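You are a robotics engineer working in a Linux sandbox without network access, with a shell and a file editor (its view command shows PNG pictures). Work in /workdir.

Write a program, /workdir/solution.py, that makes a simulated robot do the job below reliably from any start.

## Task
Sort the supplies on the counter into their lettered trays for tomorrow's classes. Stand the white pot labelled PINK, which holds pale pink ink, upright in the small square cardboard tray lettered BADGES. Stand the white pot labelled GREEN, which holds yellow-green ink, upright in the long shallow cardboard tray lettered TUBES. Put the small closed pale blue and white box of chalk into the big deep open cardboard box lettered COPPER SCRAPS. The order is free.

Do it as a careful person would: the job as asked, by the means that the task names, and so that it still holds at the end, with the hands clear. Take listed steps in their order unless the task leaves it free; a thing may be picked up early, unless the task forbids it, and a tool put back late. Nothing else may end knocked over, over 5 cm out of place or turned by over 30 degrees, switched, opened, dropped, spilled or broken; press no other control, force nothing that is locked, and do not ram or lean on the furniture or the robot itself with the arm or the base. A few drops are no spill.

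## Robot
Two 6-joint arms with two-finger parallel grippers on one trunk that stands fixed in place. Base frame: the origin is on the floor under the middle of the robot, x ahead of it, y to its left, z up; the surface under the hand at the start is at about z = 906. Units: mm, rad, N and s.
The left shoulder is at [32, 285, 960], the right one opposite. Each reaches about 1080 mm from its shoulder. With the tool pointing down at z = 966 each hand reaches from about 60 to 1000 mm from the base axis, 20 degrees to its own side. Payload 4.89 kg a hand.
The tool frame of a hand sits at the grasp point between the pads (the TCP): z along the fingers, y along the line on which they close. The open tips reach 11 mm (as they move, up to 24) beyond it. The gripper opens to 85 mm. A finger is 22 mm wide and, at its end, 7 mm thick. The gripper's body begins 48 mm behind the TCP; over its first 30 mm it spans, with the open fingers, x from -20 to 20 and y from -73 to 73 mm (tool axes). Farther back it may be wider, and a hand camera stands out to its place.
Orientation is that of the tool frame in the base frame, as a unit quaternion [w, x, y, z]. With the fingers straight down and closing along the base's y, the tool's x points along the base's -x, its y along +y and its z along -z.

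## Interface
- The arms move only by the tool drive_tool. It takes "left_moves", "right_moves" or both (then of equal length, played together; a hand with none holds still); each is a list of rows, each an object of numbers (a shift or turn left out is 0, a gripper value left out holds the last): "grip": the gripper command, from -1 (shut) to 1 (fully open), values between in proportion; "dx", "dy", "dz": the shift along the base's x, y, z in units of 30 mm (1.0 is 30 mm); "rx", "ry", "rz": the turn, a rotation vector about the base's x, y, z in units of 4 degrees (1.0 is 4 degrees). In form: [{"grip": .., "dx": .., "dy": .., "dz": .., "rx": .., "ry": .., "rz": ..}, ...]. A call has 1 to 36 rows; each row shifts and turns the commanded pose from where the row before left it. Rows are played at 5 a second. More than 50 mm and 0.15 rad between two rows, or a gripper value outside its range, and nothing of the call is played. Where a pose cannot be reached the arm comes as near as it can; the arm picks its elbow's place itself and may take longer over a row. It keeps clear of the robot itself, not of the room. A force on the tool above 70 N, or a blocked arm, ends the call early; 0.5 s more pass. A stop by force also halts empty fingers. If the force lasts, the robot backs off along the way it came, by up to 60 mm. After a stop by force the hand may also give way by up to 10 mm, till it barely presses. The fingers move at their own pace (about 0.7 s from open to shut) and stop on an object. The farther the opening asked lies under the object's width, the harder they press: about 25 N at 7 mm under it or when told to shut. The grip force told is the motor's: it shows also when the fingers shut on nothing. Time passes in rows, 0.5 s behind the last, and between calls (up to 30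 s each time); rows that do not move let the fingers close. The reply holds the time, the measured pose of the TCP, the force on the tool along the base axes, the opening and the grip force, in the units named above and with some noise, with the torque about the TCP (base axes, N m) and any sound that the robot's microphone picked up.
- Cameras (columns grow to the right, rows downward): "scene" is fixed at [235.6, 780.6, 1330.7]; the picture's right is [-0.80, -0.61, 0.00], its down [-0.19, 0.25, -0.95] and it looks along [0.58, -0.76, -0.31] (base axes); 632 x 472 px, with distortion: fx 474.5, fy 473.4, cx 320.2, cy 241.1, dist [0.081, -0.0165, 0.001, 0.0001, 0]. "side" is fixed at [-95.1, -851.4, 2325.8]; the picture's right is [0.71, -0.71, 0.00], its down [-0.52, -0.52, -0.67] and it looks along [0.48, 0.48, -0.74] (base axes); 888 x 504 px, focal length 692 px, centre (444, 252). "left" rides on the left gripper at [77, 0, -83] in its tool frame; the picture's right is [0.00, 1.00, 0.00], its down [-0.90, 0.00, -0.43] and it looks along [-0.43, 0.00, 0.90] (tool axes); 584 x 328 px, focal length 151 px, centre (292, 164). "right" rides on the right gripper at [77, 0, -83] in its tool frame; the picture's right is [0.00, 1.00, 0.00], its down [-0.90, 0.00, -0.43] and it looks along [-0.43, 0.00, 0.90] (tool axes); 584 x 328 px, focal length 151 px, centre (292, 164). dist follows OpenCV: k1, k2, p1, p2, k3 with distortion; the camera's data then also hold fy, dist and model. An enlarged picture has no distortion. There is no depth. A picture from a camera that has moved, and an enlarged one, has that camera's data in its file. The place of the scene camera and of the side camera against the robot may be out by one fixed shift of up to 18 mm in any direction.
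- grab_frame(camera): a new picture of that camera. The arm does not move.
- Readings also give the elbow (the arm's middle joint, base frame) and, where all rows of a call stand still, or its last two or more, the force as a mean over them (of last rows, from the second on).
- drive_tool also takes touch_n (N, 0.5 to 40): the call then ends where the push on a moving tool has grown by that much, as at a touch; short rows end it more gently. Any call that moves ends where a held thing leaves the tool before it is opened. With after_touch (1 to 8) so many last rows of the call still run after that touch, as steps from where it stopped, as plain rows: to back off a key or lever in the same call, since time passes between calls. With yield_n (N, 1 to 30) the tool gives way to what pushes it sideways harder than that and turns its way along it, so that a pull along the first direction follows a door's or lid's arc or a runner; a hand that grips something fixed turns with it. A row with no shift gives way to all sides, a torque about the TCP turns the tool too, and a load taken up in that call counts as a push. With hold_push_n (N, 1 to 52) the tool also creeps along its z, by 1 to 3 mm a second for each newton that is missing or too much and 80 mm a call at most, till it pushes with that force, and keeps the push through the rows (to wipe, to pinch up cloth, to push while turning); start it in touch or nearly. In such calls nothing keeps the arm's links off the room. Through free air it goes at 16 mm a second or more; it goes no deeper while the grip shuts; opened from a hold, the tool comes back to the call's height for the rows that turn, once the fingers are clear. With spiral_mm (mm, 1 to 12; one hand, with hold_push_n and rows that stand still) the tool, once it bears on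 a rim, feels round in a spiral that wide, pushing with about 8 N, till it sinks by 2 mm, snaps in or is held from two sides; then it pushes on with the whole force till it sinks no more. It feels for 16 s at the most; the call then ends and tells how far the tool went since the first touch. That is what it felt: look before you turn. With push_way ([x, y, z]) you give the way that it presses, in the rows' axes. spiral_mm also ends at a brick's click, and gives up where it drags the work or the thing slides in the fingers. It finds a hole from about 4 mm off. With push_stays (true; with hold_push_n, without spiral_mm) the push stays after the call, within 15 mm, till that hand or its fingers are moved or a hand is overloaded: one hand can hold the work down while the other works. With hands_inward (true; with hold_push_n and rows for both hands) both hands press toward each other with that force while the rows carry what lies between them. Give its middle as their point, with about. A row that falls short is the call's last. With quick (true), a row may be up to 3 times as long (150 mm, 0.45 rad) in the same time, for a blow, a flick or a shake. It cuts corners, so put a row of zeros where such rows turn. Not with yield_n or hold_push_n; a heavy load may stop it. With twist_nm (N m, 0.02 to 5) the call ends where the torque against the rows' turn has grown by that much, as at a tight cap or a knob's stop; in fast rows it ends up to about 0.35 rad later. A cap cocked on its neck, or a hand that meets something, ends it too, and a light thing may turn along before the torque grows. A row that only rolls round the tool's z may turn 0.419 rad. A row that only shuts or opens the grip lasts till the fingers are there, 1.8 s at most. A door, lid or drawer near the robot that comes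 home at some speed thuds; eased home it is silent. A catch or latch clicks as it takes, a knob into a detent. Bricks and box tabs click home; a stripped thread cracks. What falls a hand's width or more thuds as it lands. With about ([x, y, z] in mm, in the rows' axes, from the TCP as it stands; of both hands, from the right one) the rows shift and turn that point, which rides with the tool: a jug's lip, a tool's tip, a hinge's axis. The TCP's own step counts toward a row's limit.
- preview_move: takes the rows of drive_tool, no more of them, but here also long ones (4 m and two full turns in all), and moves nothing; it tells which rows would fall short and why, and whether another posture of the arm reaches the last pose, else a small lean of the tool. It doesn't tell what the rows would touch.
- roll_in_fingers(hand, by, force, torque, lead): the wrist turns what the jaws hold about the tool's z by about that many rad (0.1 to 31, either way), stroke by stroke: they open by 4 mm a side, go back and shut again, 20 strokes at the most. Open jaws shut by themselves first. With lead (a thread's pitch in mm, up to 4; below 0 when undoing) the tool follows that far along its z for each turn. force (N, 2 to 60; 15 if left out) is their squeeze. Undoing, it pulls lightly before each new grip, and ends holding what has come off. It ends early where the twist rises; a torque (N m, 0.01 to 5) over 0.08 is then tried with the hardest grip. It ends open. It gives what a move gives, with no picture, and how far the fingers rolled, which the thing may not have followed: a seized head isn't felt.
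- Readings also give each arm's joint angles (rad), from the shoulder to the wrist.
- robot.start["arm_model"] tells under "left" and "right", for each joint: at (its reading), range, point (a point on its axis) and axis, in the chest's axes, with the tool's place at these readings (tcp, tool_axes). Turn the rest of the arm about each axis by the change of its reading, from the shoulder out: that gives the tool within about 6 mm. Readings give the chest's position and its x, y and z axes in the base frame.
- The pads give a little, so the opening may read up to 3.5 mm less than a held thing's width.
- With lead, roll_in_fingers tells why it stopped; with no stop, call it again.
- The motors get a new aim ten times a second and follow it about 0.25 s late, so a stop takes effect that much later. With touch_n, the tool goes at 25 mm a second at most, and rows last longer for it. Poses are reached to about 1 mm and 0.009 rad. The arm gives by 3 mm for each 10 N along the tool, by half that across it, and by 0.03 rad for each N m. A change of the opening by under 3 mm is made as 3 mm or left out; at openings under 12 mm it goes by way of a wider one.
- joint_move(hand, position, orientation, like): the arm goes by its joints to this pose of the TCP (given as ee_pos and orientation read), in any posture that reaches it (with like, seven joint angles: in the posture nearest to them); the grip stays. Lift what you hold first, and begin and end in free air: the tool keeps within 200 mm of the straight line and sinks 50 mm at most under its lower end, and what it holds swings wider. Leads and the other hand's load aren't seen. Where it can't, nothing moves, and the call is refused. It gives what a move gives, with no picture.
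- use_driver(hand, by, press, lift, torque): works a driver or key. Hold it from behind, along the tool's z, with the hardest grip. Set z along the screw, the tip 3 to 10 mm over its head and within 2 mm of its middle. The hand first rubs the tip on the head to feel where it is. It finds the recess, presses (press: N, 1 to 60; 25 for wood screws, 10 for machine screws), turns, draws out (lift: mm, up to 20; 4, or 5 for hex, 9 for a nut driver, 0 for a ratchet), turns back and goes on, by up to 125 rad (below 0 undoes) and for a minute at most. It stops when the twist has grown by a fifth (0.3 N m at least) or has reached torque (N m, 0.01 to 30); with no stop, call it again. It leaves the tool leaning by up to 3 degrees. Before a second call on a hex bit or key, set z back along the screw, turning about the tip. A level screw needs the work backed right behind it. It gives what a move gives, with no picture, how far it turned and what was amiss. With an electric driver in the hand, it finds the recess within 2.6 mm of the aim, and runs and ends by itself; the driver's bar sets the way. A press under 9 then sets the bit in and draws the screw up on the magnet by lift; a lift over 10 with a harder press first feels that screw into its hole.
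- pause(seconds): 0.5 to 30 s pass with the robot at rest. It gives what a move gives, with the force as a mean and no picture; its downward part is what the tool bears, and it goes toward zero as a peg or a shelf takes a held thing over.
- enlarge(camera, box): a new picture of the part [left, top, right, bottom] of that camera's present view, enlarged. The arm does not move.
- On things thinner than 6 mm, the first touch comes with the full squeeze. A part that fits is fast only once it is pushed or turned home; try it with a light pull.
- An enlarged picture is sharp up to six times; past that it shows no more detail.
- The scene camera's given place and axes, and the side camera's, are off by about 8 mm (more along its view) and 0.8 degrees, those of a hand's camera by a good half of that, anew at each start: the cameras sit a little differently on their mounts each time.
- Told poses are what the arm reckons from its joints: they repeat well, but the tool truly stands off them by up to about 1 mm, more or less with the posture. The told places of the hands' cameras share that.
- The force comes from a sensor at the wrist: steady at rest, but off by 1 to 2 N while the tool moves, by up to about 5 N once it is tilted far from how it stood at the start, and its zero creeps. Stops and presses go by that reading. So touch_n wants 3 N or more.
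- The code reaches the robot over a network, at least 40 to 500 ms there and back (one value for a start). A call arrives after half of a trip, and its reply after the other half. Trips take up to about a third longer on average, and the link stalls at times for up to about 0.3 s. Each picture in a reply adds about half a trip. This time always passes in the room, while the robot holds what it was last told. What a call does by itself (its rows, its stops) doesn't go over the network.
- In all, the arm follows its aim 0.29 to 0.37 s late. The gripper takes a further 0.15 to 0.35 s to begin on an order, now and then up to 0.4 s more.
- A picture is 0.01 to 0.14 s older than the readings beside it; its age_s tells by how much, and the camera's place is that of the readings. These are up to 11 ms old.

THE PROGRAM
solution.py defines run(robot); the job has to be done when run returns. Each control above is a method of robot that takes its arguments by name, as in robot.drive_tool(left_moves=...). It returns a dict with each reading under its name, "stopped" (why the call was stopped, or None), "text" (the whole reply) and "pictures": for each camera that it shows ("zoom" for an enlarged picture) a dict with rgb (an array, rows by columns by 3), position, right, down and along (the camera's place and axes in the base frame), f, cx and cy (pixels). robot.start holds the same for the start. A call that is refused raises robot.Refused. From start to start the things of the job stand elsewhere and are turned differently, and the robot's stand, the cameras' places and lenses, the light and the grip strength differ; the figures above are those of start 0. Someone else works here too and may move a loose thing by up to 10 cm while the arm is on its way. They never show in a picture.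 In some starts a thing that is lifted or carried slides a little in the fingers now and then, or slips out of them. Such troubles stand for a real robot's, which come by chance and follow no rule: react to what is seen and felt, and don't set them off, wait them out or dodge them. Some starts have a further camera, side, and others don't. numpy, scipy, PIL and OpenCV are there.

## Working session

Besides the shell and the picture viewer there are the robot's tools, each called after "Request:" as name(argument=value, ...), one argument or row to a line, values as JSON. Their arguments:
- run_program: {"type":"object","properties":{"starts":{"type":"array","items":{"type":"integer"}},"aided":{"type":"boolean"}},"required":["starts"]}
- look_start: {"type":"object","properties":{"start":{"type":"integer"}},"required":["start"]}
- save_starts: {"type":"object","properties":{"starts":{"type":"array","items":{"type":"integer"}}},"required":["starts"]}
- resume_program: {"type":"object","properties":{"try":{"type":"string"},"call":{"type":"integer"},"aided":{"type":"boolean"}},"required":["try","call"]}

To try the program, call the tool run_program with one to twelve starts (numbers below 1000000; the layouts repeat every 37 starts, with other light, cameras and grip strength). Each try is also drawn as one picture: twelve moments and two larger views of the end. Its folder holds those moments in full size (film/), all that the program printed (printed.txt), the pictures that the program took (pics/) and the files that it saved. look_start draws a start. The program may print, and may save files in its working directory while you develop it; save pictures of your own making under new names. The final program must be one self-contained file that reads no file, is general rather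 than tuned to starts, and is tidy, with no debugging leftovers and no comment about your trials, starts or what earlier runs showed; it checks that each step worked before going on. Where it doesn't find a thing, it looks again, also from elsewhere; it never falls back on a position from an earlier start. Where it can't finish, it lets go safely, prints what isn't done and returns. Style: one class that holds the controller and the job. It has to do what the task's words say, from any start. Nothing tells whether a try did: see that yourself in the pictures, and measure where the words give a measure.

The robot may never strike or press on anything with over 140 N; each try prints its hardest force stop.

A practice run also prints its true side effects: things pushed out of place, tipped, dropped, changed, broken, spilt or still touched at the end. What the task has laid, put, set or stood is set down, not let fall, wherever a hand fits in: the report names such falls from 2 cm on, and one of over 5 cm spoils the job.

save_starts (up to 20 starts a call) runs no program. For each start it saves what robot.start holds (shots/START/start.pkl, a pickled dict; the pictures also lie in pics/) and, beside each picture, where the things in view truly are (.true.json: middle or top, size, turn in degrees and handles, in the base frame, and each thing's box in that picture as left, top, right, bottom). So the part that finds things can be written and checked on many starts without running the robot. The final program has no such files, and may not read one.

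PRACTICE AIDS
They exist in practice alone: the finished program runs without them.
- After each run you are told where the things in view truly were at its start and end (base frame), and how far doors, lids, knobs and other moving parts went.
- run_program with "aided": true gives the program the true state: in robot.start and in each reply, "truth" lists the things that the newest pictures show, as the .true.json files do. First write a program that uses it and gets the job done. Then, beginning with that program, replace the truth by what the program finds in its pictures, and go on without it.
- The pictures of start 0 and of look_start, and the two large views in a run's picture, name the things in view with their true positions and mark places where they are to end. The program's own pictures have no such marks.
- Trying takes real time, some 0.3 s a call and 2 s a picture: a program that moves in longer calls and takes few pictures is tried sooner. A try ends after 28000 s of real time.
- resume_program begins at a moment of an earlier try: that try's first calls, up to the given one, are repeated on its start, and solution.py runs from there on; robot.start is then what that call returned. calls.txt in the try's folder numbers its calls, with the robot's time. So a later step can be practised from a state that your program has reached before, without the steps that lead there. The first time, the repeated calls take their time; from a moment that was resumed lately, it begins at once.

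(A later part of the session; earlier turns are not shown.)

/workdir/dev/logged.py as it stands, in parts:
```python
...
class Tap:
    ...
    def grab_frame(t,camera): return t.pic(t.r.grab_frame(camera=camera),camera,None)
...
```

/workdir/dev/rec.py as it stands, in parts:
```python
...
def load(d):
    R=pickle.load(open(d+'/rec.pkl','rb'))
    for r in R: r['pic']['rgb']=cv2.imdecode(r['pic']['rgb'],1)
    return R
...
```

Request:
run_program(
  starts=[234,235,236,237,238,239,240,241,242,243,244,245],
)

```text
start 234: the program ran to its end; ended at 241 s after 103 calls; force stops 0; side effects: none; picture: runs/026_start234/film.png
truly, at the start (base frame, mm): mixing pot middle [655.0, -137.0, 946.0], turned 122.0 degrees; badge box top [946.0, 84.0, 910.0], turned 84.0 degrees; mixing pot middle [699.0, -414.0, 946.0], turned -139.0 degrees; tube box top [1001.0, -249.0, 910.0], turned 55.0 degrees; chalk box middle [739.0, 65.0, 943.0], turned 31.0 degrees; pigment jar middle [705.0, 261.0, 953.0], turned -180.0 degrees
truly, at the end (base frame, mm): mixing pot middle [943.0, 86.0, 950.0], turned 140.0 degrees; badge box top [946.0, 84.0, 910.0], turned 84.0 degrees; mixing pot middle [983.0, -273.0, 950.0], turned -145.0 degrees; tube box top [1001.0, -249.0, 910.0], turned 54.0 degrees; chalk box middle [951.0, 321.0, 952.0], turned 28.0 degrees; pigment jar middle [705.0, 261.0, 953.0], turned -180.0 degrees
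Done: the PINK pot stands in the BADGES tray.
Done: the GREEN pot stands in the TUBES tray.
Done: the chalk box stands in the COPPER SCRAPS box.

start 235: the program ran to its end; ended at 211 s after 100 calls; force stops 0; side effects: none; picture: runs/026_start235/film.png
truly, at the start (base frame, mm): mixing pot middle [732.0, -205.0, 946.0], turned 1.0 degrees; badge box top [980.0, 11.0, 910.0], turned -119.0 degrees; mixing pot middle [856.0, -466.0, 946.0], turned -1.0 degrees; tube box top [1045.0, -239.0, 910.0], turned -11.0 degrees; chalk box middle [734.0, -18.0, 943.0], turned -37.0 degrees; small cardboard box top [1000.0, 270.0, 910.0], turned 180.0 degrees; pigment jar middle [755.0, 211.0, 953.0], turned 180.0 degrees
truly, at the end (base frame, mm): mixing pot middle [977.0, 14.0, 950.0], turned 10.0 degrees; badge box top [980.0, 11.0, 910.0], turned -119.0 degrees; mixing pot middle [991.0, -226.0, 950.0], turned 10.0 degrees; tube box top [1045.0, -239.0, 910.0], turned -11.0 degrees; chalk box middle [1032.0, 272.0, 951.0], turned 3.0 degrees; small cardboard box top [1000.0, 270.0, 910.0], turned 180.0 degrees; pigment jar middle [755.0, 211.0, 953.0], turned 180.0 degrees
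truly, parts that move: eleventh small brayer roller turns from 0 (shut) to 360 (open) degrees: -0 at the start, -0 to -0 on the way, -0 at the end
Done: the PINK pot stands in the BADGES tray.
Done: the GREEN pot stands in the TUBES tray.
Done: the chalk box stands in the COPPER SCRAPS box.

start 236: the program ran to its end; ended at 217 s after 107 calls; force stops 0; side effects: none; picture: runs/026_start236/film.png
truly, at the start (base frame, mm): mixing pot middle [640.0, -291.0, 946.0], turned -171.0 degrees; badge box top [920.0, 21.0, 910.0], turned 129.0 degrees; mixing pot middle [778.0, -246.0, 946.0], turned 142.0 degrees; tube box top [1043.0, -318.0, 910.0], turned -116.0 degrees; chalk box middle [692.0, 52.0, 943.0], turned -9.0 degrees; small cardboard box top [950.0, 320.0, 910.0], turned 180.0 degrees; pigment jar middle [705.0, 261.0, 953.0], turned -180.0 degrees; badge box middle [920.0, 21.0, 926.0], turned 129.0 degrees
truly, at the end (base frame, mm): mixing pot middle [927.0, 20.0, 950.0], turned -156.0 degrees; badge box top [920.0, 21.0, 910.0], turned 129.0 degrees; mixing pot middle [1023.0, -372.0, 950.0], turned 141.0 degrees; tube box top [1043.0, -318.0, 910.0], turned -115.0 degrees; chalk box middle [985.0, 321.0, 951.0], turned 20.0 degrees; small cardboard box top [950.0, 320.0, 910.0], turned 180.0 degrees; pigment jar middle [705.0, 261.0, 953.0], turned -180.0 degrees
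truly, parts that move: eleventh small brayer roller turns from 0 (shut) to 360 (open) degrees: -0 at the start, -0 to -0 on the way, -0 at the end
Done: the PINK pot stands in the BADGES tray.
Done: the GREEN pot stands in the TUBES tray.
Done: the chalk box stands in the COPPER SCRAPS box.

start 237: the program ran to its end; ended at 216 s after 96 calls; force stops 0; side effects: none; picture: runs/026_start237/film.png
truly, at the start (base frame, mm): mixing pot middle [849.0, -153.0, 946.0], turned 10.0 degrees; badge box top [922.0, 54.0, 910.0], turned -25.0 degrees; mixing pot middle [789.0, -297.0, 946.0], turned 131.0 degrees; tube box top [1018.0, -415.0, 910.0], turned 179.0 degrees; chalk box middle [722.0, 72.0, 943.0], turned -27.0 degrees; small cardboard box top [950.0, 320.0, 910.0], turned 180.0 degrees; pigment jar middle [705.0, 261.0, 953.0], turned 180.0 degrees; copper plate middle [926.0, 296.0, 914.0], turned 128.0 degrees; copper plate middle [935.0, 305.0, 912.0], turned 106.0 degrees; small cardboard box middle [950.0, 320.0, 968.0], turned 180.0 degrees; newsprint pad middle [763.0, 321.0, 731.0], turned -82.0 degrees; badge box middle [922.0, 54.0, 926.0], turned -25.0 degrees; copper plate middle [947.0, 349.0, 911.0], turned 125.0 degrees
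truly, at the end (base frame, mm): mixing pot middle [922.0, 55.0, 950.0], turned 31.0 degrees; badge box top [922.0, 54.0, 910.0], turned -25.0 degrees; mixing pot middle [990.0, -411.0, 950.0], turned 144.0 degrees; tube box top [1018.0, -415.0, 910.0], turned 179.0 degrees; chalk box middle [986.0, 320.0, 951.0], turned 20.0 degrees; small cardboard box top [950.0, 320.0, 910.0], turned 180.0 degrees; pigment jar middle [705.0, 261.0, 953.0], turned 180.0 degrees
truly, parts that move: eleventh small brayer roller turns from 0 (shut) to 360 (open) degrees: -0 at the start, -0 to -0 on the way, -0 at the end
Done: the PINK pot stands in the BADGES tray.
Done: the GREEN pot stands in the TUBES tray.
Done: the chalk box stands in the COPPER SCRAPS box.

start 238: the program ran to its end; ended at 190 s after 98 calls; force stops 0; side effects: none; picture: runs/026_start238/film.png
truly, at the start (base frame, mm): mixing pot middle [748.0, -50.0, 946.0], turned 98.0 degrees; badge box top [989.0, -17.0, 910.0], turned -90.0 degrees; mixing pot middle [732.0, -325.0, 946.0], turned 24.0 degrees; tube box top [989.0, -324.0, 910.0], turned 0.0 degrees; chalk box middle [818.0, 126.0, 943.0], turned 15.0 degrees; pigment jar middle [755.0, 261.0, 953.0], turned 180.0 degrees
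truly, at the end (base frame, mm): mixing pot middle [990.0, -13.0, 950.0], turned 101.0 degrees; badge box top [989.0, -17.0, 910.0], turned -90.0 degrees; mixing pot middle [995.0, -324.0, 950.0], turned 40.0 degrees; tube box top [989.0, -325.0, 910.0], turned 0.0 degrees; chalk box middle [1004.0, 323.0, 952.0], turned 29.0 degrees; pigment jar middle [755.0, 261.0, 953.0], turned 180.0 degrees
Done: the PINK pot stands in the BADGES tray.
Done: the GREEN pot stands in the TUBES tray.
Done: the chalk box stands in the COPPER SCRAPS box.

start 239: the program ran to its end; ended at 259 s after 118 calls; force stops 0; side effects: none; picture: runs/026_start239/film.png
truly, at the start (base frame, mm): mixing pot middle [698.0, -40.0, 946.0], turned 101.0 degrees; badge box top [906.0, 69.0, 910.0], turned 96.0 degrees; mixing pot middle [682.0, -395.0, 946.0], turned 109.0 degrees; tube box top [912.0, -292.0, 910.0], turned -81.0 degrees; chalk box middle [655.0, 116.0, 943.0], turned 22.0 degrees; pigment jar middle [705.0, 261.0, 953.0], turned 180.0 degrees
truly, at the end (base frame, mm): mixing pot middle [905.0, 71.0, 950.0], turned 120.0 degrees; badge box top [906.0, 69.0, 910.0], turned 96.0 degrees; mixing pot middle [907.0, -292.0, 950.0], turned 116.0 degrees; tube box top [912.0, -292.0, 910.0], turned -81.0 degrees; chalk box middle [949.0, 320.0, 952.0], turned 28.0 degrees; pigment jar middle [705.0, 261.0, 953.0], turned 180.0 degrees; tube box middle [912.0, -292.0, 931.0], turned -81.0 degrees
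Done: the PINK pot stands in the BADGES tray.
Done: the GREEN pot stands in the TUBES tray.
Done: the chalk box stands in the COPPER SCRAPS box.

start 240: the program ran to its end; ended at 210 s after 99 calls; force stops 0; side effects: none; picture: runs/026_start240/film.png
truly, at the start (base frame, mm): mixing pot middle [674.0, -23.0, 946.0], turned -129.0 degrees; badge box top [881.0, 73.0, 910.0], turned -65.0 degrees; mixing pot middle [650.0, -232.0, 946.0], turned -108.0 degrees; tube box top [936.0, -293.0, 910.0], turned -103.0 degrees; chalk box middle [686.0, 211.0, 943.0], turned -21.0 degrees; small cardboard box top [950.0, 370.0, 910.0], turned 180.0 degrees; pigment jar middle [705.0, 311.0, 953.0], turned 180.0 degrees
truly, at the end (base frame, mm): mixing pot middle [882.0, 71.0, 950.0], turned -137.0 degrees; badge box top [881.0, 73.0, 910.0], turned -65.0 degrees; mixing pot middle [936.0, -296.0, 950.0], turned -121.0 degrees; tube box top [936.0, -293.0, 910.0], turned -103.0 degrees; chalk box middle [956.0, 366.0, 952.0], turned -151.0 degrees; small cardboard box top [950.0, 370.0, 910.0], turned 180.0 degrees; pigment jar middle [705.0, 311.0, 953.0], turned 180.0 degrees; badge box middle [881.0, 73.0, 926.0], turned -65.0 degrees
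truly, parts that move: eleventh small brayer roller turns from 0 (shut) to 360 (open) degrees: -0 at the start, -0 to -0 on the way, -0 at the end
Done: the PINK pot stands in the BADGES tray.
Done: the GREEN pot stands in the TUBES tray.
Done: the chalk box stands in the COPPER SCRAPS box.

start 241: the program ran to its end; ended at 186 s after 101 calls; force stops 0; side effects: none; picture: runs/026_start241/film.png
truly, at the start (base frame, mm): mixing pot middle [680.0, -81.0, 946.0], turned 31.0 degrees; badge box top [993.0, 66.0, 910.0], turned 163.0 degrees; mixing pot middle [774.0, -312.0, 946.0], turned 95.0 degrees; tube box top [958.0, -233.0, 910.0], turned -97.0 degrees; chalk box middle [793.0, 85.0, 943.0], turned 0.0 degrees; small cardboard box top [950.0, 320.0, 910.0], turned 180.0 degrees; pigment jar middle [705.0, 261.0, 953.0], turned 180.0 degrees
truly, at the end (base frame, mm): mixing pot middle [993.0, 64.0, 950.0], turned 27.0 degrees; badge box top [993.0, 66.0, 910.0], turned 163.0 degrees; mixing pot middle [958.0, -236.0, 950.0], turned 97.0 degrees; tube box top [958.0, -233.0, 910.0], turned -97.0 degrees; chalk box middle [986.0, 318.0, 951.0], turned 20.0 degrees; small cardboard box top [950.0, 320.0, 910.0], turned 180.0 degrees; pigment jar middle [705.0, 261.0, 953.0], turned 180.0 degrees
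truly, parts that move: eleventh small brayer roller turns from 0 (shut) to 360 (open) degrees: -0 at the start, -0 to -0 on the way, -0 at the end
Done: the PINK pot stands in the BADGES tray.
Done: the GREEN pot stands in the TUBES tray.
Done: the chalk box stands in the COPPER SCRAPS box.

start 242: the program ran to its end; ended at 197 s after 101 calls; force stops 0; side effects: none; picture: runs/026_start242/film.png
truly, at the start (base frame, mm): mixing pot middle [664.0, 158.0, 946.0], turned 5.0 degrees; badge box top [996.0, 62.0, 910.0], turned -108.0 degrees; mixing pot middle [722.0, -233.0, 946.0], turned 133.0 degrees; tube box top [974.0, -168.0, 910.0], turned 3.0 degrees; chalk box middle [816.0, 92.0, 943.0], turned -114.0 degrees; small cardboard box top [950.0, 320.0, 910.0], turned 180.0 degrees; pigment jar middle [705.0, 261.0, 953.0], turned 180.0 degrees
truly, at the end (base frame, mm): mixing pot middle [995.0, 65.0, 950.0], turned 2.0 degrees; badge box top [996.0, 62.0, 910.0], turned -108.0 degrees; mixing pot middle [946.0, -170.0, 950.0], turned 118.0 degrees; tube box top [974.0, -168.0, 910.0], turned 3.0 degrees; chalk box middle [962.0, 317.0, 952.0], turned -152.0 degrees; small cardboard box top [950.0, 320.0, 910.0], turned 180.0 degrees; pigment jar middle [705.0, 261.0, 953.0], turned 180.0 degrees
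Done: the PINK pot stands in the BADGES tray.
Done: the GREEN pot stands in the TUBES tray.
Done: the chalk box stands in the COPPER SCRAPS box.

start 243: the program ran to its end; ended at 198 s after 104 calls; force stops 0; side effects: none; picture: runs/026_start243/film.png
truly, at the start (base frame, mm): mixing pot middle [648.0, -109.0, 946.0], turned -118.0 degrees; badge box top [1003.0, 3.0, 910.0], turned -155.0 degrees; mixing pot middle [695.0, -295.0, 946.0], turned -40.0 degrees; tube box top [1016.0, -302.0, 910.0], turned 142.0 degrees; chalk box middle [743.0, 35.0, 943.0], turned 16.0 degrees; pigment jar middle [705.0, 261.0, 953.0], turned 180.0 degrees
truly, at the end (base frame, mm): mixing pot middle [1005.0, 10.0, 950.0], turned -96.0 degrees; badge box top [1003.0, 3.0, 910.0], turned -155.0 degrees; mixing pot middle [1021.0, -301.0, 950.0], turned -37.0 degrees; tube box top [1016.0, -302.0, 910.0], turned 142.0 degrees; chalk box middle [952.0, 323.0, 952.0], turned 28.0 degrees; pigment jar middle [705.0, 261.0, 953.0], turned 180.0 degrees
truly, parts that move: eleventh small brayer roller turns from 0 (shut) to 360 (open) degrees: -0 at the start, -0 to -0 on the way, -0 at the end
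Done: the PINK pot stands in the BADGES tray.
Done: the GREEN pot stands in the TUBES tray.
Done: the chalk box stands in the COPPER SCRAPS box.

start 244: the program ran to its end; ended at 184 s after 106 calls; force stops 0; side effects: none; picture: runs/026_start244/film.png
truly, at the start (base frame, mm): mixing pot middle [677.0, -119.0, 946.0], turned -95.0 degrees; badge box top [1028.0, 93.0, 910.0], turned 94.0 degrees; mixing pot middle [797.0, -330.0, 946.0], turned 90.0 degrees; tube box top [1027.0, -247.0, 910.0], turned -44.0 degrees; chalk box middle [856.0, 36.0, 943.0], turned 149.0 degrees; small cardboard box top [950.0, 320.0, 910.0], turned 180.0 degrees; pigment jar middle [705.0, 261.0, 953.0], turned 180.0 degrees; copper plate middle [926.0, 296.0, 914.0], turned 128.0 degrees; copper plate middle [935.0, 305.0, 912.0], turned 106.0 degrees; small cardboard box middle [950.0, 320.0, 968.0], turned 180.0 degrees; newsprint pad middle [763.0, 321.0, 731.0], turned -82.0 degrees; copper plate middle [947.0, 349.0, 911.0], turned 125.0 degrees
truly, at the end (base frame, mm): mixing pot middle [1024.0, 93.0, 950.0], turned -90.0 degrees; badge box top [1028.0, 93.0, 910.0], turned 94.0 degrees; mixing pot middle [1011.0, -224.0, 950.0], turned 99.0 degrees; tube box top [1027.0, -247.0, 910.0], turned -44.0 degrees; chalk box middle [985.0, 318.0, 951.0], turned -159.0 degrees; small cardboard box top [950.0, 320.0, 910.0], turned 180.0 degrees; pigment jar middle [705.0, 261.0, 953.0], turned 180.0 degrees
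Done: the PINK pot stands in the BADGES tray.
Done: the GREEN pot stands in the TUBES tray.
Done: the chalk box stands in the COPPER SCRAPS box.

start 245: the program ran to its end; ended at 232 s after 100 calls; force stops 0; side effects: none; picture: runs/026_start245/film.png
truly, at the start (base frame, mm): mixing pot middle [815.0, -126.0, 946.0], turned -77.0 degrees; badge box top [1040.0, -36.0, 910.0], turned 80.0 degrees; mixing pot middle [661.0, -188.0, 946.0], turned 30.0 degrees; tube box top [1054.0, -349.0, 910.0], turned -76.0 degrees; chalk box middle [736.0, 20.0, 943.0], turned 125.0 degrees; small cardboard box top [950.0, 320.0, 910.0], turned 180.0 degrees; pigment jar middle [705.0, 261.0, 953.0], turned 180.0 degrees; stirring stick middle [830.0, -630.0, 902.0], turned -175.0 degrees
truly, at the end (base frame, mm): mixing pot middle [1038.0, -35.0, 950.0], turned -68.0 degrees; badge box top [1040.0, -36.0, 910.0], turned 80.0 degrees; mixing pot middle [1048.0, -322.0, 950.0], turned 15.0 degrees; tube box top [1054.0, -349.0, 910.0], turned -76.0 degrees; chalk box middle [952.0, 319.0, 952.0], turned 158.0 degrees; small cardboard box top [950.0, 320.0, 910.0], turned 180.0 degrees; pigment jar middle [705.0, 261.0, 953.0], turned 180.0 degrees
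truly, parts that move: eleventh small brayer roller turns from 0 (shut) to 360 (open) degrees: -0 at the start, -0 to -0 on the way, -0 at the end
Done: the PINK pot stands in the BADGES tray.
Done: the GREEN pot stands in the TUBES tray.
Done: the chalk box stands in the COPPER SCRAPS box.
```

Request:
run_program(
  starts=[246,247,248,249,250,251,252,253,254,255,256,257],
)

```text
start 246: the program ran to its end; ended at 236 s after 95 calls; force stops 0; side effects: none; picture: runs/027_start246/film.png
truly, at the start (base frame, mm): mixing pot middle [765.0, -103.0, 946.0], turned -2.0 degrees; badge box top [917.0, 59.0, 910.0], turned -93.0 degrees; mixing pot middle [724.0, -267.0, 946.0], turned -90.0 degrees; tube box top [1089.0, -217.0, 910.0], turned -21.0 degrees; chalk box middle [689.0, 157.0, 943.0], turned 92.0 degrees; pigment jar middle [755.0, 261.0, 953.0], turned 180.0 degrees
truly, at the end (base frame, mm): mixing pot middle [917.0, 57.0, 950.0], turned 3.0 degrees; badge box top [917.0, 59.0, 910.0], turned -93.0 degrees; mixing pot middle [1039.0, -199.0, 950.0], turned -83.0 degrees; tube box top [1089.0, -217.0, 910.0], turned -21.0 degrees; chalk box middle [1005.0, 316.0, 952.0], turned 28.0 degrees; pigment jar middle [755.0, 261.0, 953.0], turned 180.0 degrees
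truly, parts that move: eleventh small brayer roller turns from 0 (shut) to 360 (open) degrees: -0 at the start, -0 to -0 on the way, -0 at the end
Done: the PINK pot stands in the BADGES tray.
Done: the GREEN pot stands in the TUBES tray.
Done: the chalk box stands in the COPPER SCRAPS box.

start 247: the program ran to its end; ended at 190 s after 97 calls; force stops 0; side effects: none; picture: runs/027_start247/film.png
truly, at the start (base frame, mm): mixing pot middle [666.0, 28.0, 946.0], turned 35.0 degrees; badge box top [923.0, 115.0, 910.0], turned -133.0 degrees; mixing pot middle [773.0, -340.0, 946.0], turned 135.0 degrees; tube box top [1030.0, -221.0, 910.0], turned 174.0 degrees; chalk box middle [648.0, 194.0, 943.0], turned -15.0 degrees; small cardboard box top [950.0, 370.0, 910.0], turned 180.0 degrees; pigment jar middle [705.0, 311.0, 953.0], turned -180.0 degrees; small cardboard box middle [950.0, 370.0, 968.0], turned 180.0 degrees; copper plate middle [926.0, 347.0, 914.0], turned 128.0 degrees; copper plate middle [934.0, 356.0, 912.0], turned 106.0 degrees; copper plate middle [947.0, 400.0, 911.0], turned 125.0 degrees; small brayer middle [865.0, 619.0, 1357.0], turned 90.0 degrees; newsprint pad middle [763.0, 371.0, 731.0], turned -82.0 degrees; badge box middle [923.0, 115.0, 926.0], turned -133.0 degrees
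truly, at the end (base frame, mm): mixing pot middle [924.0, 117.0, 950.0], turned 41.0 degrees; badge box top [923.0, 115.0, 910.0], turned -133.0 degrees; mixing pot middle [978.0, -213.0, 950.0], turned 157.0 degrees; tube box top [1030.0, -221.0, 910.0], turned 174.0 degrees; chalk box middle [952.0, 372.0, 952.0], turned 37.0 degrees; pigment jar middle [705.0, 311.0, 953.0], turned -180.0 degrees
Done: the PINK pot stands in the BADGES tray.
Done: the GREEN pot stands in the TUBES tray.
Done: the chalk box stands in the COPPER SCRAPS box.

start 248: the program ran to its end; ended at 195 s after 95 calls; force stops 0; side effects: none; picture: runs/027_start248/film.png
truly, at the start (base frame, mm): mixing pot middle [719.0, -43.0, 946.0], turned 180.0 degrees; badge box top [954.0, 12.0, 910.0], turned -175.0 degrees; mixing pot middle [843.0, -213.0, 946.0], turned 162.0 degrees; tube box top [1074.0, -249.0, 910.0], turned 3.0 degrees; chalk box middle [768.0, 112.0, 943.0], turned 38.0 degrees; small cardboard box top [1000.0, 320.0, 910.0], turned 180.0 degrees; pigment jar middle [755.0, 261.0, 953.0], turned 180.0 degrees
truly, at the end (base frame, mm): mixing pot middle [956.0, 12.0, 950.0], turned -176.0 degrees; badge box top [954.0, 12.0, 910.0], turned -175.0 degrees; mixing pot middle [1023.0, -253.0, 950.0], turned 175.0 degrees; tube box top [1074.0, -249.0, 910.0], turned 3.0 degrees; chalk box middle [1004.0, 320.0, 952.0], turned 28.0 degrees; small cardboard box top [1000.0, 320.0, 910.0], turned 180.0 degrees; pigment jar middle [755.0, 261.0, 953.0], turned 180.0 degrees
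Done: the PINK pot stands in the BADGES tray.
Done: the GREEN pot stands in the TUBES tray.
Done: the chalk box stands in the COPPER SCRAPS box.

start 249: the program ran to its end; ended at 210 s after 104 calls; force stops 0; side effects: none; picture: runs/027_start249/film.png
truly, at the start (base frame, mm): mixing pot middle [742.0, -85.0, 946.0], turned -7.0 degrees; badge box top [989.0, 52.0, 910.0], turned -127.0 degrees; mixing pot middle [711.0, -424.0, 946.0], turned 139.0 degrees; tube box top [1026.0, -227.0, 910.0], turned -171.0 degrees; chalk box middle [793.0, 52.0, 943.0], turned -129.0 degrees; small cardboard box top [950.0, 320.0, 910.0], turned 180.0 degrees; pigment jar middle [705.0, 261.0, 953.0], turned 180.0 degrees
truly, at the end (base frame, mm): mixing pot middle [991.0, 54.0, 950.0], turned -14.0 degrees; badge box top [989.0, 52.0, 910.0], turned -127.0 degrees; mixing pot middle [969.0, -234.0, 950.0], turned 171.0 degrees; tube box top [1026.0, -227.0, 910.0], turned -171.0 degrees; chalk box middle [954.0, 323.0, 952.0], turned -152.0 degrees; small cardboard box top [950.0, 320.0, 910.0], turned 180.0 degrees; pigment jar middle [705.0, 261.0, 953.0], turned 180.0 degrees
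Done: the PINK pot stands in the BADGES tray.
Done: the GREEN pot stands in the TUBES tray.
Done: the chalk box stands in the COPPER SCRAPS box.

start 250: the program ran to its end; ended at 200 s after 98 calls; force stops 0; side effects: none; picture: runs/027_start250/film.png
truly, at the start (base frame, mm): mixing pot middle [800.0, -78.0, 946.0], turned -174.0 degrees; badge box top [1021.0, 59.0, 910.0], turned -102.0 degrees; mixing pot middle [736.0, -421.0, 946.0], turned -102.0 degrees; tube box top [1029.0, -252.0, 910.0], turned -126.0 degrees; chalk box middle [693.0, 62.0, 943.0], turned 95.0 degrees; small cardboard box top [950.0, 320.0, 910.0], turned 180.0 degrees; pigment jar middle [705.0, 261.0, 953.0], turned 180.0 degrees
truly, at the end (base frame, mm): mixing pot middle [1021.0, 61.0, 950.0], turned 172.0 degrees; badge box top [1021.0, 59.0, 910.0], turned -102.0 degrees; mixing pot middle [1018.0, -275.0, 950.0], turned -88.0 degrees; tube box top [1029.0, -252.0, 910.0], turned -126.0 degrees; chalk box middle [953.0, 320.0, 952.0], turned 157.0 degrees; small cardboard box top [950.0, 320.0, 910.0], turned 180.0 degrees; pigment jar middle [705.0, 261.0, 953.0], turned 180.0 degrees
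Done: the PINK pot stands in the BADGES tray.
Done: the GREEN pot stands in the TUBES tray.
Done: the chalk box stands in the COPPER SCRAPS box.

start 251: the program ran to its end; ended at 245 s after 113 calls; force stops 0; side effects: none; picture: runs/027_start251/film.png
truly, at the start (base frame, mm): mixing pot middle [821.0, -201.0, 946.0], turned 157.0 degrees; badge box top [795.0, -15.0, 910.0], turned 8.0 degrees; mixing pot middle [789.0, -400.0, 946.0], turned -171.0 degrees; tube box top [1013.0, -300.0, 910.0], turned 90.0 degrees; chalk box middle [992.0, 119.0, 943.0], turned -72.0 degrees; pigment jar middle [755.0, 311.0, 953.0], turned 180.0 degrees; badge box middle [795.0, -15.0, 926.0], turned 8.0 degrees
truly, at the end (base frame, mm): mixing pot middle [796.0, -16.0, 950.0], turned 179.0 degrees; badge box top [795.0, -15.0, 910.0], turned 8.0 degrees; mixing pot middle [1008.0, -304.0, 950.0], turned -163.0 degrees; tube box top [1013.0, -300.0, 910.0], turned 90.0 degrees; chalk box middle [971.0, 367.0, 952.0], turned -14.0 degrees; pigment jar middle [755.0, 311.0, 953.0], turned 180.0 degrees; badge box middle [795.0, -15.0, 926.0], turned 8.0 degrees
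Done: the PINK pot stands in the BADGES tray.
Done: the GREEN pot stands in the TUBES tray.
Done: the chalk box stands in the COPPER SCRAPS box.

start 252: the program ran to its end; ended at 269 s after 119 calls; force stops 0; side effects: none; picture: runs/027_start252/film.png
truly, at the start (base frame, mm): mixing pot middle [791.0, -71.0, 946.0], turned 4.0 degrees; badge box top [1010.0, 6.0, 910.0], turned -159.0 degrees; mixing pot middle [794.0, -429.0, 946.0], turned -72.0 degrees; tube box top [1077.0, -299.0, 910.0], turned 5.0 degrees; chalk box middle [653.0, 17.0, 943.0], turned -89.0 degrees; pigment jar middle [705.0, 261.0, 953.0], turned 180.0 degrees; stirring stick middle [830.0, -630.0, 902.0], turned -175.0 degrees; copper plate middle [926.0, 296.0, 914.0], turned 128.0 degrees; copper plate middle [935.0, 305.0, 912.0], turned 106.0 degrees; small cardboard box middle [950.0, 320.0, 968.0], turned 180.0 degrees; copper plate middle [947.0, 349.0, 911.0], turned 125.0 degrees
truly, at the end (base frame, mm): mixing pot middle [1013.0, 3.0, 950.0], turned -7.0 degrees; badge box top [1010.0, 6.0, 910.0], turned -159.0 degrees; mixing pot middle [1026.0, -300.0, 950.0], turned -43.0 degrees; tube box top [1077.0, -299.0, 910.0], turned 5.0 degrees; chalk box middle [953.0, 323.0, 952.0], turned -22.0 degrees; pigment jar middle [705.0, 261.0, 953.0], turned 180.0 degrees
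Done: the PINK pot stands in the BADGES tray.
Done: the GREEN pot stands in the TUBES tray.
Done: the chalk box stands in the COPPER SCRAPS box.

start 253: the program ran to its end; ended at 203 s after 97 calls; force stops 0; side effects: none; picture: runs/027_start253/film.png
truly, at the start (base frame, mm): mixing pot middle [757.0, -71.0, 946.0], turned 76.0 degrees; badge box top [932.0, 58.0, 910.0], turned -140.0 degrees; mixing pot middle [795.0, -446.0, 946.0], turned -82.0 degrees; tube box top [1052.0, -357.0, 910.0], turned 33.0 degrees; chalk box middle [726.0, 87.0, 943.0], turned 126.0 degrees; small cardboard box top [950.0, 320.0, 910.0], turned 180.0 degrees; pigment jar middle [705.0, 261.0, 953.0], turned 180.0 degrees
truly, at the end (base frame, mm): mixing pot middle [931.0, 58.0, 950.0], turned 78.0 degrees; badge box top [932.0, 58.0, 910.0], turned -140.0 degrees; mixing pot middle [1029.0, -375.0, 950.0], turned -78.0 degrees; tube box top [1052.0, -357.0, 910.0], turned 33.0 degrees; chalk box middle [954.0, 320.0, 952.0], turned 157.0 degrees; pigment jar middle [705.0, 261.0, 953.0], turned 180.0 degrees
Done: the PINK pot stands in the BADGES tray.
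Done: the GREEN pot stands in the TUBES tray.
Done: the chalk box stands in the COPPER SCRAPS box.

start 254: the program ran to its end; ended at 221 s after 99 calls; force stops 0; side effects: none; picture: runs/027_start254/film.png
truly, at the start (base frame, mm): mixing pot middle [797.0, -112.0, 946.0], turned -153.0 degrees; badge box top [980.0, 89.0, 910.0], turned 169.0 degrees; mixing pot middle [803.0, -384.0, 946.0], turned -77.0 degrees; tube box top [998.0, -248.0, 910.0], turned 103.0 degrees; chalk box middle [670.0, 138.0, 943.0], turned -176.0 degrees; small cardboard box top [950.0, 370.0, 910.0], turned 180.0 degrees; pigment jar middle [705.0, 311.0, 953.0], turned 180.0 degrees; copper plate middle [927.0, 346.0, 914.0], turned 128.0 degrees; small cardboard box middle [950.0, 370.0, 968.0], turned 180.0 degrees; copper plate middle [935.0, 355.0, 912.0], turned 106.0 degrees; copper plate middle [947.0, 399.0, 911.0], turned 125.0 degrees; newsprint pad middle [763.0, 371.0, 731.0], turned -82.0 degrees; small brayer middle [866.0, 619.0, 1357.0], turned 90.0 degrees; badge box middle [980.0, 89.0, 926.0], turned 169.0 degrees
truly, at the end (base frame, mm): mixing pot middle [987.0, 89.0, 950.0], turned -138.0 degrees; badge box top [980.0, 89.0, 910.0], turned 169.0 degrees; mixing pot middle [1000.0, -252.0, 950.0], turned -66.0 degrees; tube box top [998.0, -248.0, 910.0], turned 103.0 degrees; chalk box middle [953.0, 370.0, 952.0], turned -152.0 degrees; small cardboard box top [950.0, 370.0, 910.0], turned 180.0 degrees; pigment jar middle [705.0, 311.0, 953.0], turned 180.0 degrees
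Done: the PINK pot stands in the BADGES tray.
Done: the GREEN pot stands in the TUBES tray.
Done: the chalk box stands in the COPPER SCRAPS box.

start 255: the program ran to its end; ended at 208 s after 95 calls; force stops 0; side effects: none; picture: runs/027_start255/film.png
truly, at the start (base frame, mm): mixing pot middle [797.0, -70.0, 946.0], turned -104.0 degrees; badge box top [891.0, 132.0, 910.0], turned -2.0 degrees; mixing pot middle [793.0, -363.0, 946.0], turned -18.0 degrees; tube box top [999.0, -234.0, 910.0], turned 80.0 degrees; chalk box middle [707.0, 93.0, 943.0], turned 25.0 degrees; small cardboard box top [950.0, 370.0, 910.0], turned 180.0 degrees; pigment jar middle [705.0, 311.0, 953.0], turned 180.0 degrees; badge box middle [891.0, 132.0, 926.0], turned -2.0 degrees
truly, at the end (base frame, mm): mixing pot middle [893.0, 132.0, 950.0], turned -83.0 degrees; badge box top [891.0, 132.0, 910.0], turned -2.0 degrees; mixing pot middle [989.0, -294.0, 950.0], turned -9.0 degrees; tube box top [999.0, -234.0, 910.0], turned 80.0 degrees; chalk box middle [954.0, 369.0, 952.0], turned 28.0 degrees; small cardboard box top [950.0, 370.0, 910.0], turned 180.0 degrees; pigment jar middle [705.0, 311.0, 953.0], turned 180.0 degrees; badge box middle [891.0, 132.0, 926.0], turned -2.0 degrees
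Done: the PINK pot stands in the BADGES tray.
Done: the GREEN pot stands in the TUBES tray.
Done: the chalk box stands in the COPPER SCRAPS box.

start 256: the program ran to its end; ended at 221 s after 105 calls; force stops 0; side effects: none; picture: runs/027_start256/film.png
truly, at the start (base frame, mm): mixing pot middle [662.0, -56.0, 946.0], turned 22.0 degrees; badge box top [1038.0, 49.0, 910.0], turned -150.0 degrees; mixing pot middle [757.0, -444.0, 946.0], turned 136.0 degrees; tube box top [1017.0, -323.0, 910.0], turned -49.0 degrees; chalk box middle [661.0, 78.0, 943.0], turned 3.0 degrees; pigment jar middle [705.0, 261.0, 953.0], turned 180.0 degrees
truly, at the end (base frame, mm): mixing pot middle [1032.0, 46.0, 950.0], turned 26.0 degrees; badge box top [1038.0, 49.0, 910.0], turned -150.0 degrees; mixing pot middle [995.0, -306.0, 950.0], turned 154.0 degrees; tube box top [1017.0, -323.0, 910.0], turned -49.0 degrees; chalk box middle [951.0, 317.0, 952.0], turned 29.0 degrees; pigment jar middle [705.0, 261.0, 953.0], turned 180.0 degrees
Done: the PINK pot stands in the BADGES tray.
Done: the GREEN pot stands in the TUBES tray.
Done: the chalk box stands in the COPPER SCRAPS box.

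start 257: the program ran to its end; ended at 249 s after 118 calls; force stops 0; side effects: none; picture: runs/027_start257/film.png
truly, at the start (base frame, mm): mixing pot middle [749.0, -91.0, 946.0], turned 16.0 degrees; badge box top [855.0, 82.0, 910.0], turned 94.0 degrees; mixing pot middle [811.0, -321.0, 946.0], turned 110.0 degrees; tube box top [1058.0, -250.0, 910.0], turned 115.0 degrees; chalk box middle [659.0, 111.0, 943.0], turned 15.0 degrees; small cardboard box top [950.0, 320.0, 910.0], turned 180.0 degrees; pigment jar middle [705.0, 261.0, 953.0], turned -180.0 degrees
truly, at the end (base frame, mm): mixing pot middle [853.0, 81.0, 950.0], turned 37.0 degrees; badge box top [855.0, 82.0, 910.0], turned 94.0 degrees; mixing pot middle [1032.0, -203.0, 950.0], turned 131.0 degrees; tube box top [1058.0, -250.0, 910.0], turned 115.0 degrees; chalk box middle [951.0, 319.0, 952.0], turned 28.0 degrees; small cardboard box top [950.0, 320.0, 910.0], turned 180.0 degrees; pigment jar middle [705.0, 261.0, 953.0], turned -180.0 degrees; badge box middle [855.0, 82.0, 926.0], turned 94.0 degrees
Done: the PINK pot stands in the BADGES tray.
Done: the GREEN pot stands in the TUBES tray.
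Done: the chalk box stands in the COPPER SCRAPS box.
```

```bash
cd /workdir && python3 - <<'EOF'
import cv2,numpy as np,json,glob,os
def groups(d):
    F=sorted(glob.glob(d+'/pics/*.png'));F=[f for f in F if not os.path.basename(f).startswith('000')][6:]
    G=[];cur=[]
    for k,f in enumerate(F):
        if 'zoom' in f or (k+1<len(F) and 'zoom' in F[k+1]):
            if cur: G.append(cur);cur=[]
        else: cur.append(f)
    return G
for d in sorted(glob.glob('runs/02[67]_*')): print(d[-3:],[len(g) for g in groups(d)],end='; ')
rows=[]
for d in('runs/026_start239','runs/027_start252','runs/027_start257'):
    G=groups(d)
    def dist(g):
        P=np.array([json.load(open(f[:-3]+'json'))['position'] for f in g]);return np.linalg.norm(P[-1,:2]-P[0,:2])
    g=min(G,key=dist)[-5:];ims=[]
    print('\n',d,[json.load(open(f[:-3]+'json'))['position'] for f in g])
    for f in g:
        im=cv2.imread(f)[70:310,150:434].copy();cv2.putText(im,d[-3:]+' '+os.path.basename(f)[:3],(5,20),0,0.6,(0,0,255),2);ims.append(im)
    while len(ims)<5: ims.append(ims[0]*0)
    rows.append(np.hstack(ims))
cv2.imwrite('dev/m5.png',np.vstack(rows))
ims=[]
for d in sorted(glob.glob('runs/027_*')):
    im=cv2.imread(d+'/film.png')[400:600,960:1280].copy();cv2.putText(im,d[-3:],(260,20),0,0.6,(0,0,255),2);ims.append(im)
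cv2.imwrite('dev/m6.png',np.vstack([np.hstack(ims[k:k+4]) for k in range(0,12,4)]))
EOF
cmp solution.py runs/027_start257/solution.py && echo identical
```

```text
234 [10, 8, 9]; 235 [8, 8, 9]; 236 [9, 10, 9]; 237 [7, 7, 9]; 238 [7, 9, 7]; 239 [7, 4, 7, 9]; 240 [8, 7, 9]; 241 [7, 11, 8]; 242 [7, 11, 8]; 243 [9, 9, 9]; 244 [8, 11, 9]; 245 [9, 9, 7]; 246 [8, 7, 8]; 247 [7, 8, 9]; 248 [8, 7, 8]; 249 [9, 9, 9]; 250 [8, 7, 9]; 251 [10, 7, 1, 9]; 252 [9, 4, 7, 9]; 253 [7, 7, 9]; 254 [7, 8, 9]; 255 [7, 7, 9]; 256 [9, 10, 9]; 257 [3, 7, 9, 9]; 
 runs/026_start239 [[710.4, 24.4, 1144.6], [739.2, -19.2, 1144.0], [739.8, -21.3, 1089.8], [739.9, -21.4, 1111.7]]

 runs/027_start252 [[655.3, 4.0, 1131.0], [655.0, 3.0, 1075.5], [654.4, 2.7, 1097.7], [706.7, 53.7, 1100.6]]

 runs/027_start257 [[792.7, -369.0, 1153.5], [794.1, -368.0, 1098.2], [794.9, -368.2, 1119.9]]
identical
```

View /workdir/dev/m5.png

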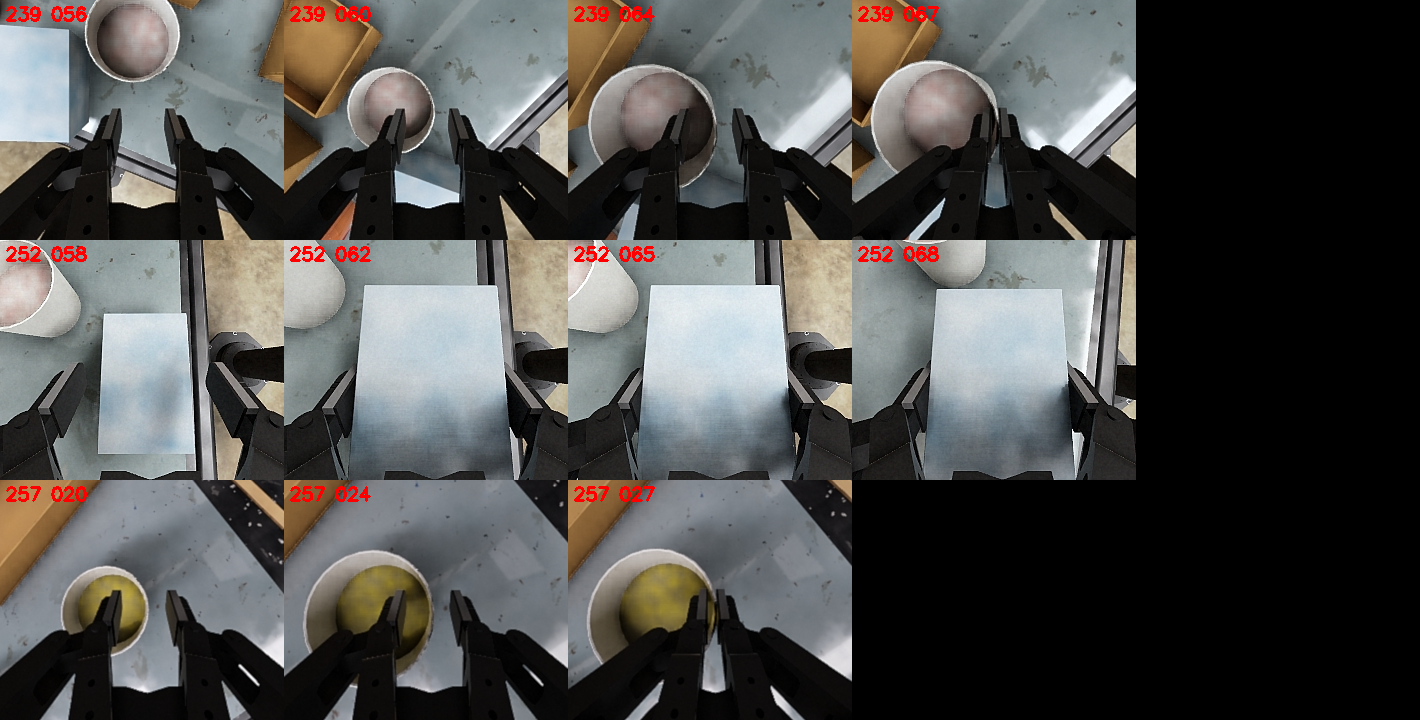

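View /workdir/dev/m6.png

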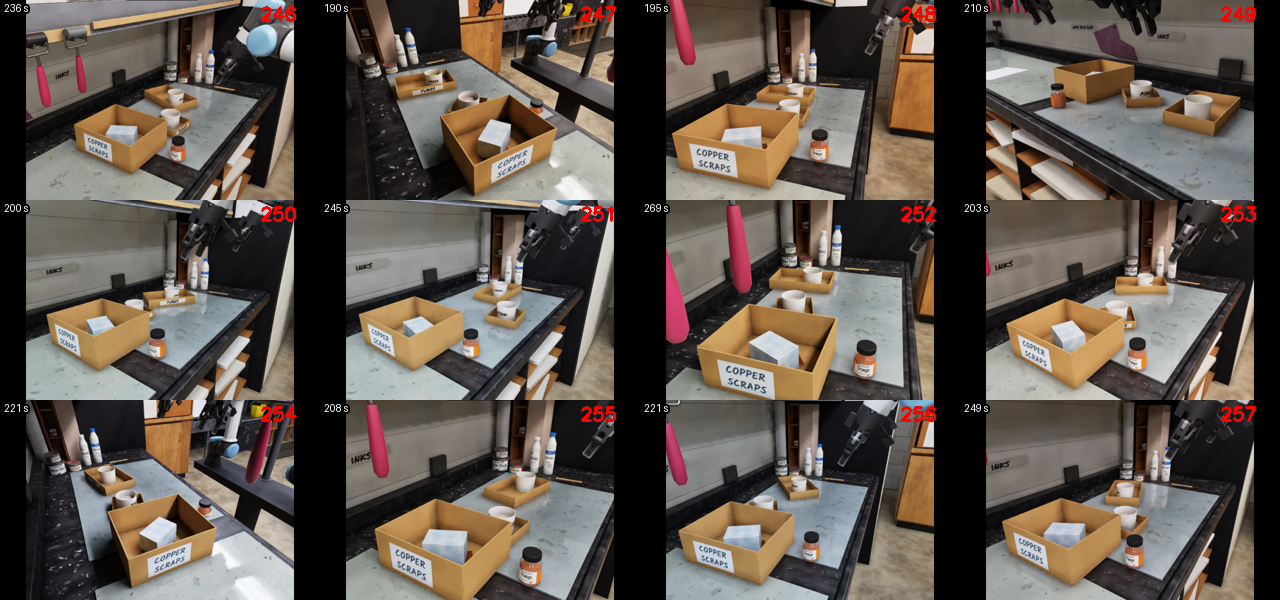

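```bash
cd /workdir && sed -n 16,30p runs/027_start257/calls.txt | tr '\n' ';'; echo; sed -n 42,60p runs/026_start239/calls.txt | tr '\n' ';'; cp solution.py dev/final.py; cat > solution.py <<'EOF'
def run(robot):
    s=robot.start
    print([l for l in s['text'].split('\n') if 'opening' in l or 'stopped' in l or 'ee_pos' in l or 'heard' in l])
    robot.pause(seconds=1)
    for t in robot.grab_frame(camera='scene')['truth']:
        if t['name']=='mixing pot': print(t['centre'],t['tilt'])
EOF
```

```text
16 35.7 s drive_tool;17 35.8 s grab_frame;18 37.4 s drive_tool;19 41.0 s drive_tool;20 41.2 s grab_frame;21 43.3 s drive_tool;22 44.9 s drive_tool;23 45.1 s grab_frame;24 47.0 s drive_tool;25 49.1 s drive_tool;26 50.9 s drive_tool;27 58.1 s drive_tool;28 58.3 s grab_frame;29 58.5 s enlarge;30 58.7 s grab_frame;
42 90.4 s drive_tool;43 97.2 s drive_tool;44 97.4 s grab_frame;45 106.4 s drive_tool;46 108.4 s drive_tool;47 108.6 s grab_frame;48 110.3 s drive_tool;49 113.9 s drive_tool;50 114.1 s grab_frame;51 116.3 s drive_tool;52 117.9 s drive_tool;53 118.1 s grab_frame;54 120.4 s drive_tool;55 122.5 s drive_tool;56 124.3 s drive_tool;57 130.6 s drive_tool;58 130.8 s grab_frame;59 131.1 s enlarge;60 131.3 s grab_frame;
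```

Request:
resume_program(
  try="027_start257",
  call=24,
  aided=true,
)

```text
start 257: the program ran to its end; ended at 49 s after 2 calls; force stops 0; side effects: none; picture: runs/028_start257/film.png
truly, at the start (base frame, mm): mixing pot middle [749.0, -91.0, 946.0], turned 16.0 degrees; badge box top [855.0, 82.0, 910.0], turned 94.0 degrees; mixing pot middle [811.0, -321.0, 946.0], turned 110.0 degrees; tube box top [1058.0, -250.0, 910.0], turned 115.0 degrees; chalk box middle [659.0, 111.0, 943.0], turned 15.0 degrees; small cardboard box top [950.0, 320.0, 910.0], turned 180.0 degrees; pigment jar middle [705.0, 261.0, 953.0], turned -180.0 degrees
truly, at the end (base frame, mm): mixing pot middle [749.0, -91.0, 946.0], turned 16.0 degrees; badge box top [855.0, 82.0, 910.0], turned 94.0 degrees; mixing pot middle [832.0, -294.0, 946.0], turned 124.0 degrees; tube box top [1058.0, -250.0, 910.0], turned 115.0 degrees; chalk box middle [659.0, 111.0, 943.0], turned 15.0 degrees; small cardboard box top [950.0, 320.0, 910.0], turned 180.0 degrees; tube box middle [1058.0, -250.0, 931.0], turned 115.0 degrees; stirring stick middle [830.0, -630.0, 902.0], turned -175.0 degrees; hand cleaner bottle middle [990.0, -680.0, 1020.0], turned -170.0 degrees; pigment jar middle [705.0, 261.0, 953.0], turned -180.0 degrees; whiting bottle middle [1070.0, -660.0, 1005.0], turned -180.0 degrees; small brayer middle [865.0, 569.0, 1357.0], turned 90.0 degrees; badge box middle [855.0, 82.0, 926.0], turned 94.0 degrees; ink tin middle [1160.0, -600.0, 926.0], turned -170.0 degrees
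['left_ee_pos: [479.4, 479.7, 1199.8]', 'left_opening: 85.2', 'right_ee_pos: [847.5, -324.2, 1026.9]', 'right_opening: 0.0', 'stopped in row 6 (right hand): the held thing left the tool; the commanded pose is now the measured one']
[749.0, -91.0, 946.0] 0
[832.0, -294.0, 946.0] 0
```

Request:
resume_program(
  try="026_start239",
  call=54,
  aided=true,
)

```text
start 239: the program ran to its end; ended at 122 s after 2 calls; force stops 0; side effects: mix pot2 was dropped, not set down; mixing pot was let fall 7 cm into its place; picture: runs/029_start239/film.png
truly, at the start (base frame, mm): mixing pot middle [698.0, -40.0, 946.0], turned 101.0 degrees; badge box top [906.0, 69.0, 910.0], turned 96.0 degrees; mixing pot middle [682.0, -395.0, 946.0], turned 109.0 degrees; tube box top [912.0, -292.0, 910.0], turned -81.0 degrees; chalk box middle [655.0, 116.0, 943.0], turned 22.0 degrees; pigment jar middle [705.0, 261.0, 953.0], turned 180.0 degrees
truly, at the end (base frame, mm): mixing pot middle [679.0, -59.0, 946.0], turned 95.0 degrees; badge box top [906.0, 69.0, 910.0], turned 96.0 degrees; mixing pot middle [907.0, -292.0, 950.0], turned 116.0 degrees; tube box top [912.0, -292.0, 910.0], turned -81.0 degrees; chalk box middle [655.0, 116.0, 943.0], turned 22.0 degrees; badge box middle [906.0, 69.0, 926.0], turned 96.0 degrees; pigment jar middle [705.0, 261.0, 953.0], turned 180.0 degrees; tube box middle [912.0, -292.0, 931.0], turned -81.0 degrees; small cardboard box middle [950.0, 320.0, 968.0], turned 180.0 degrees; copper plate middle [947.0, 349.0, 911.0], turned 125.0 degrees
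['left_ee_pos: [733.1, 16.8, 1073.4]', 'left_opening: 0.0', 'right_ee_pos: [479.6, -480.2, 1199.6]', 'right_opening: 36.1', 'stopped in row 8 (left hand): the held thing left the tool; the commanded pose is now the measured one']
[679.0, -59.0, 946.0] 0
[907.0, -292.0, 950.0] 0
```

```bash
cd /workdir && cp dev/final.py solution.py && cmp solution.py runs/027_start257/solution.py && cmp solution.py runs/026_start234/solution.py && echo "restored: identical to the tested file" && tail -4 solution.py
```

```text
restored: identical to the tested file


def run(robot):
    Sorter(robot).work()
```

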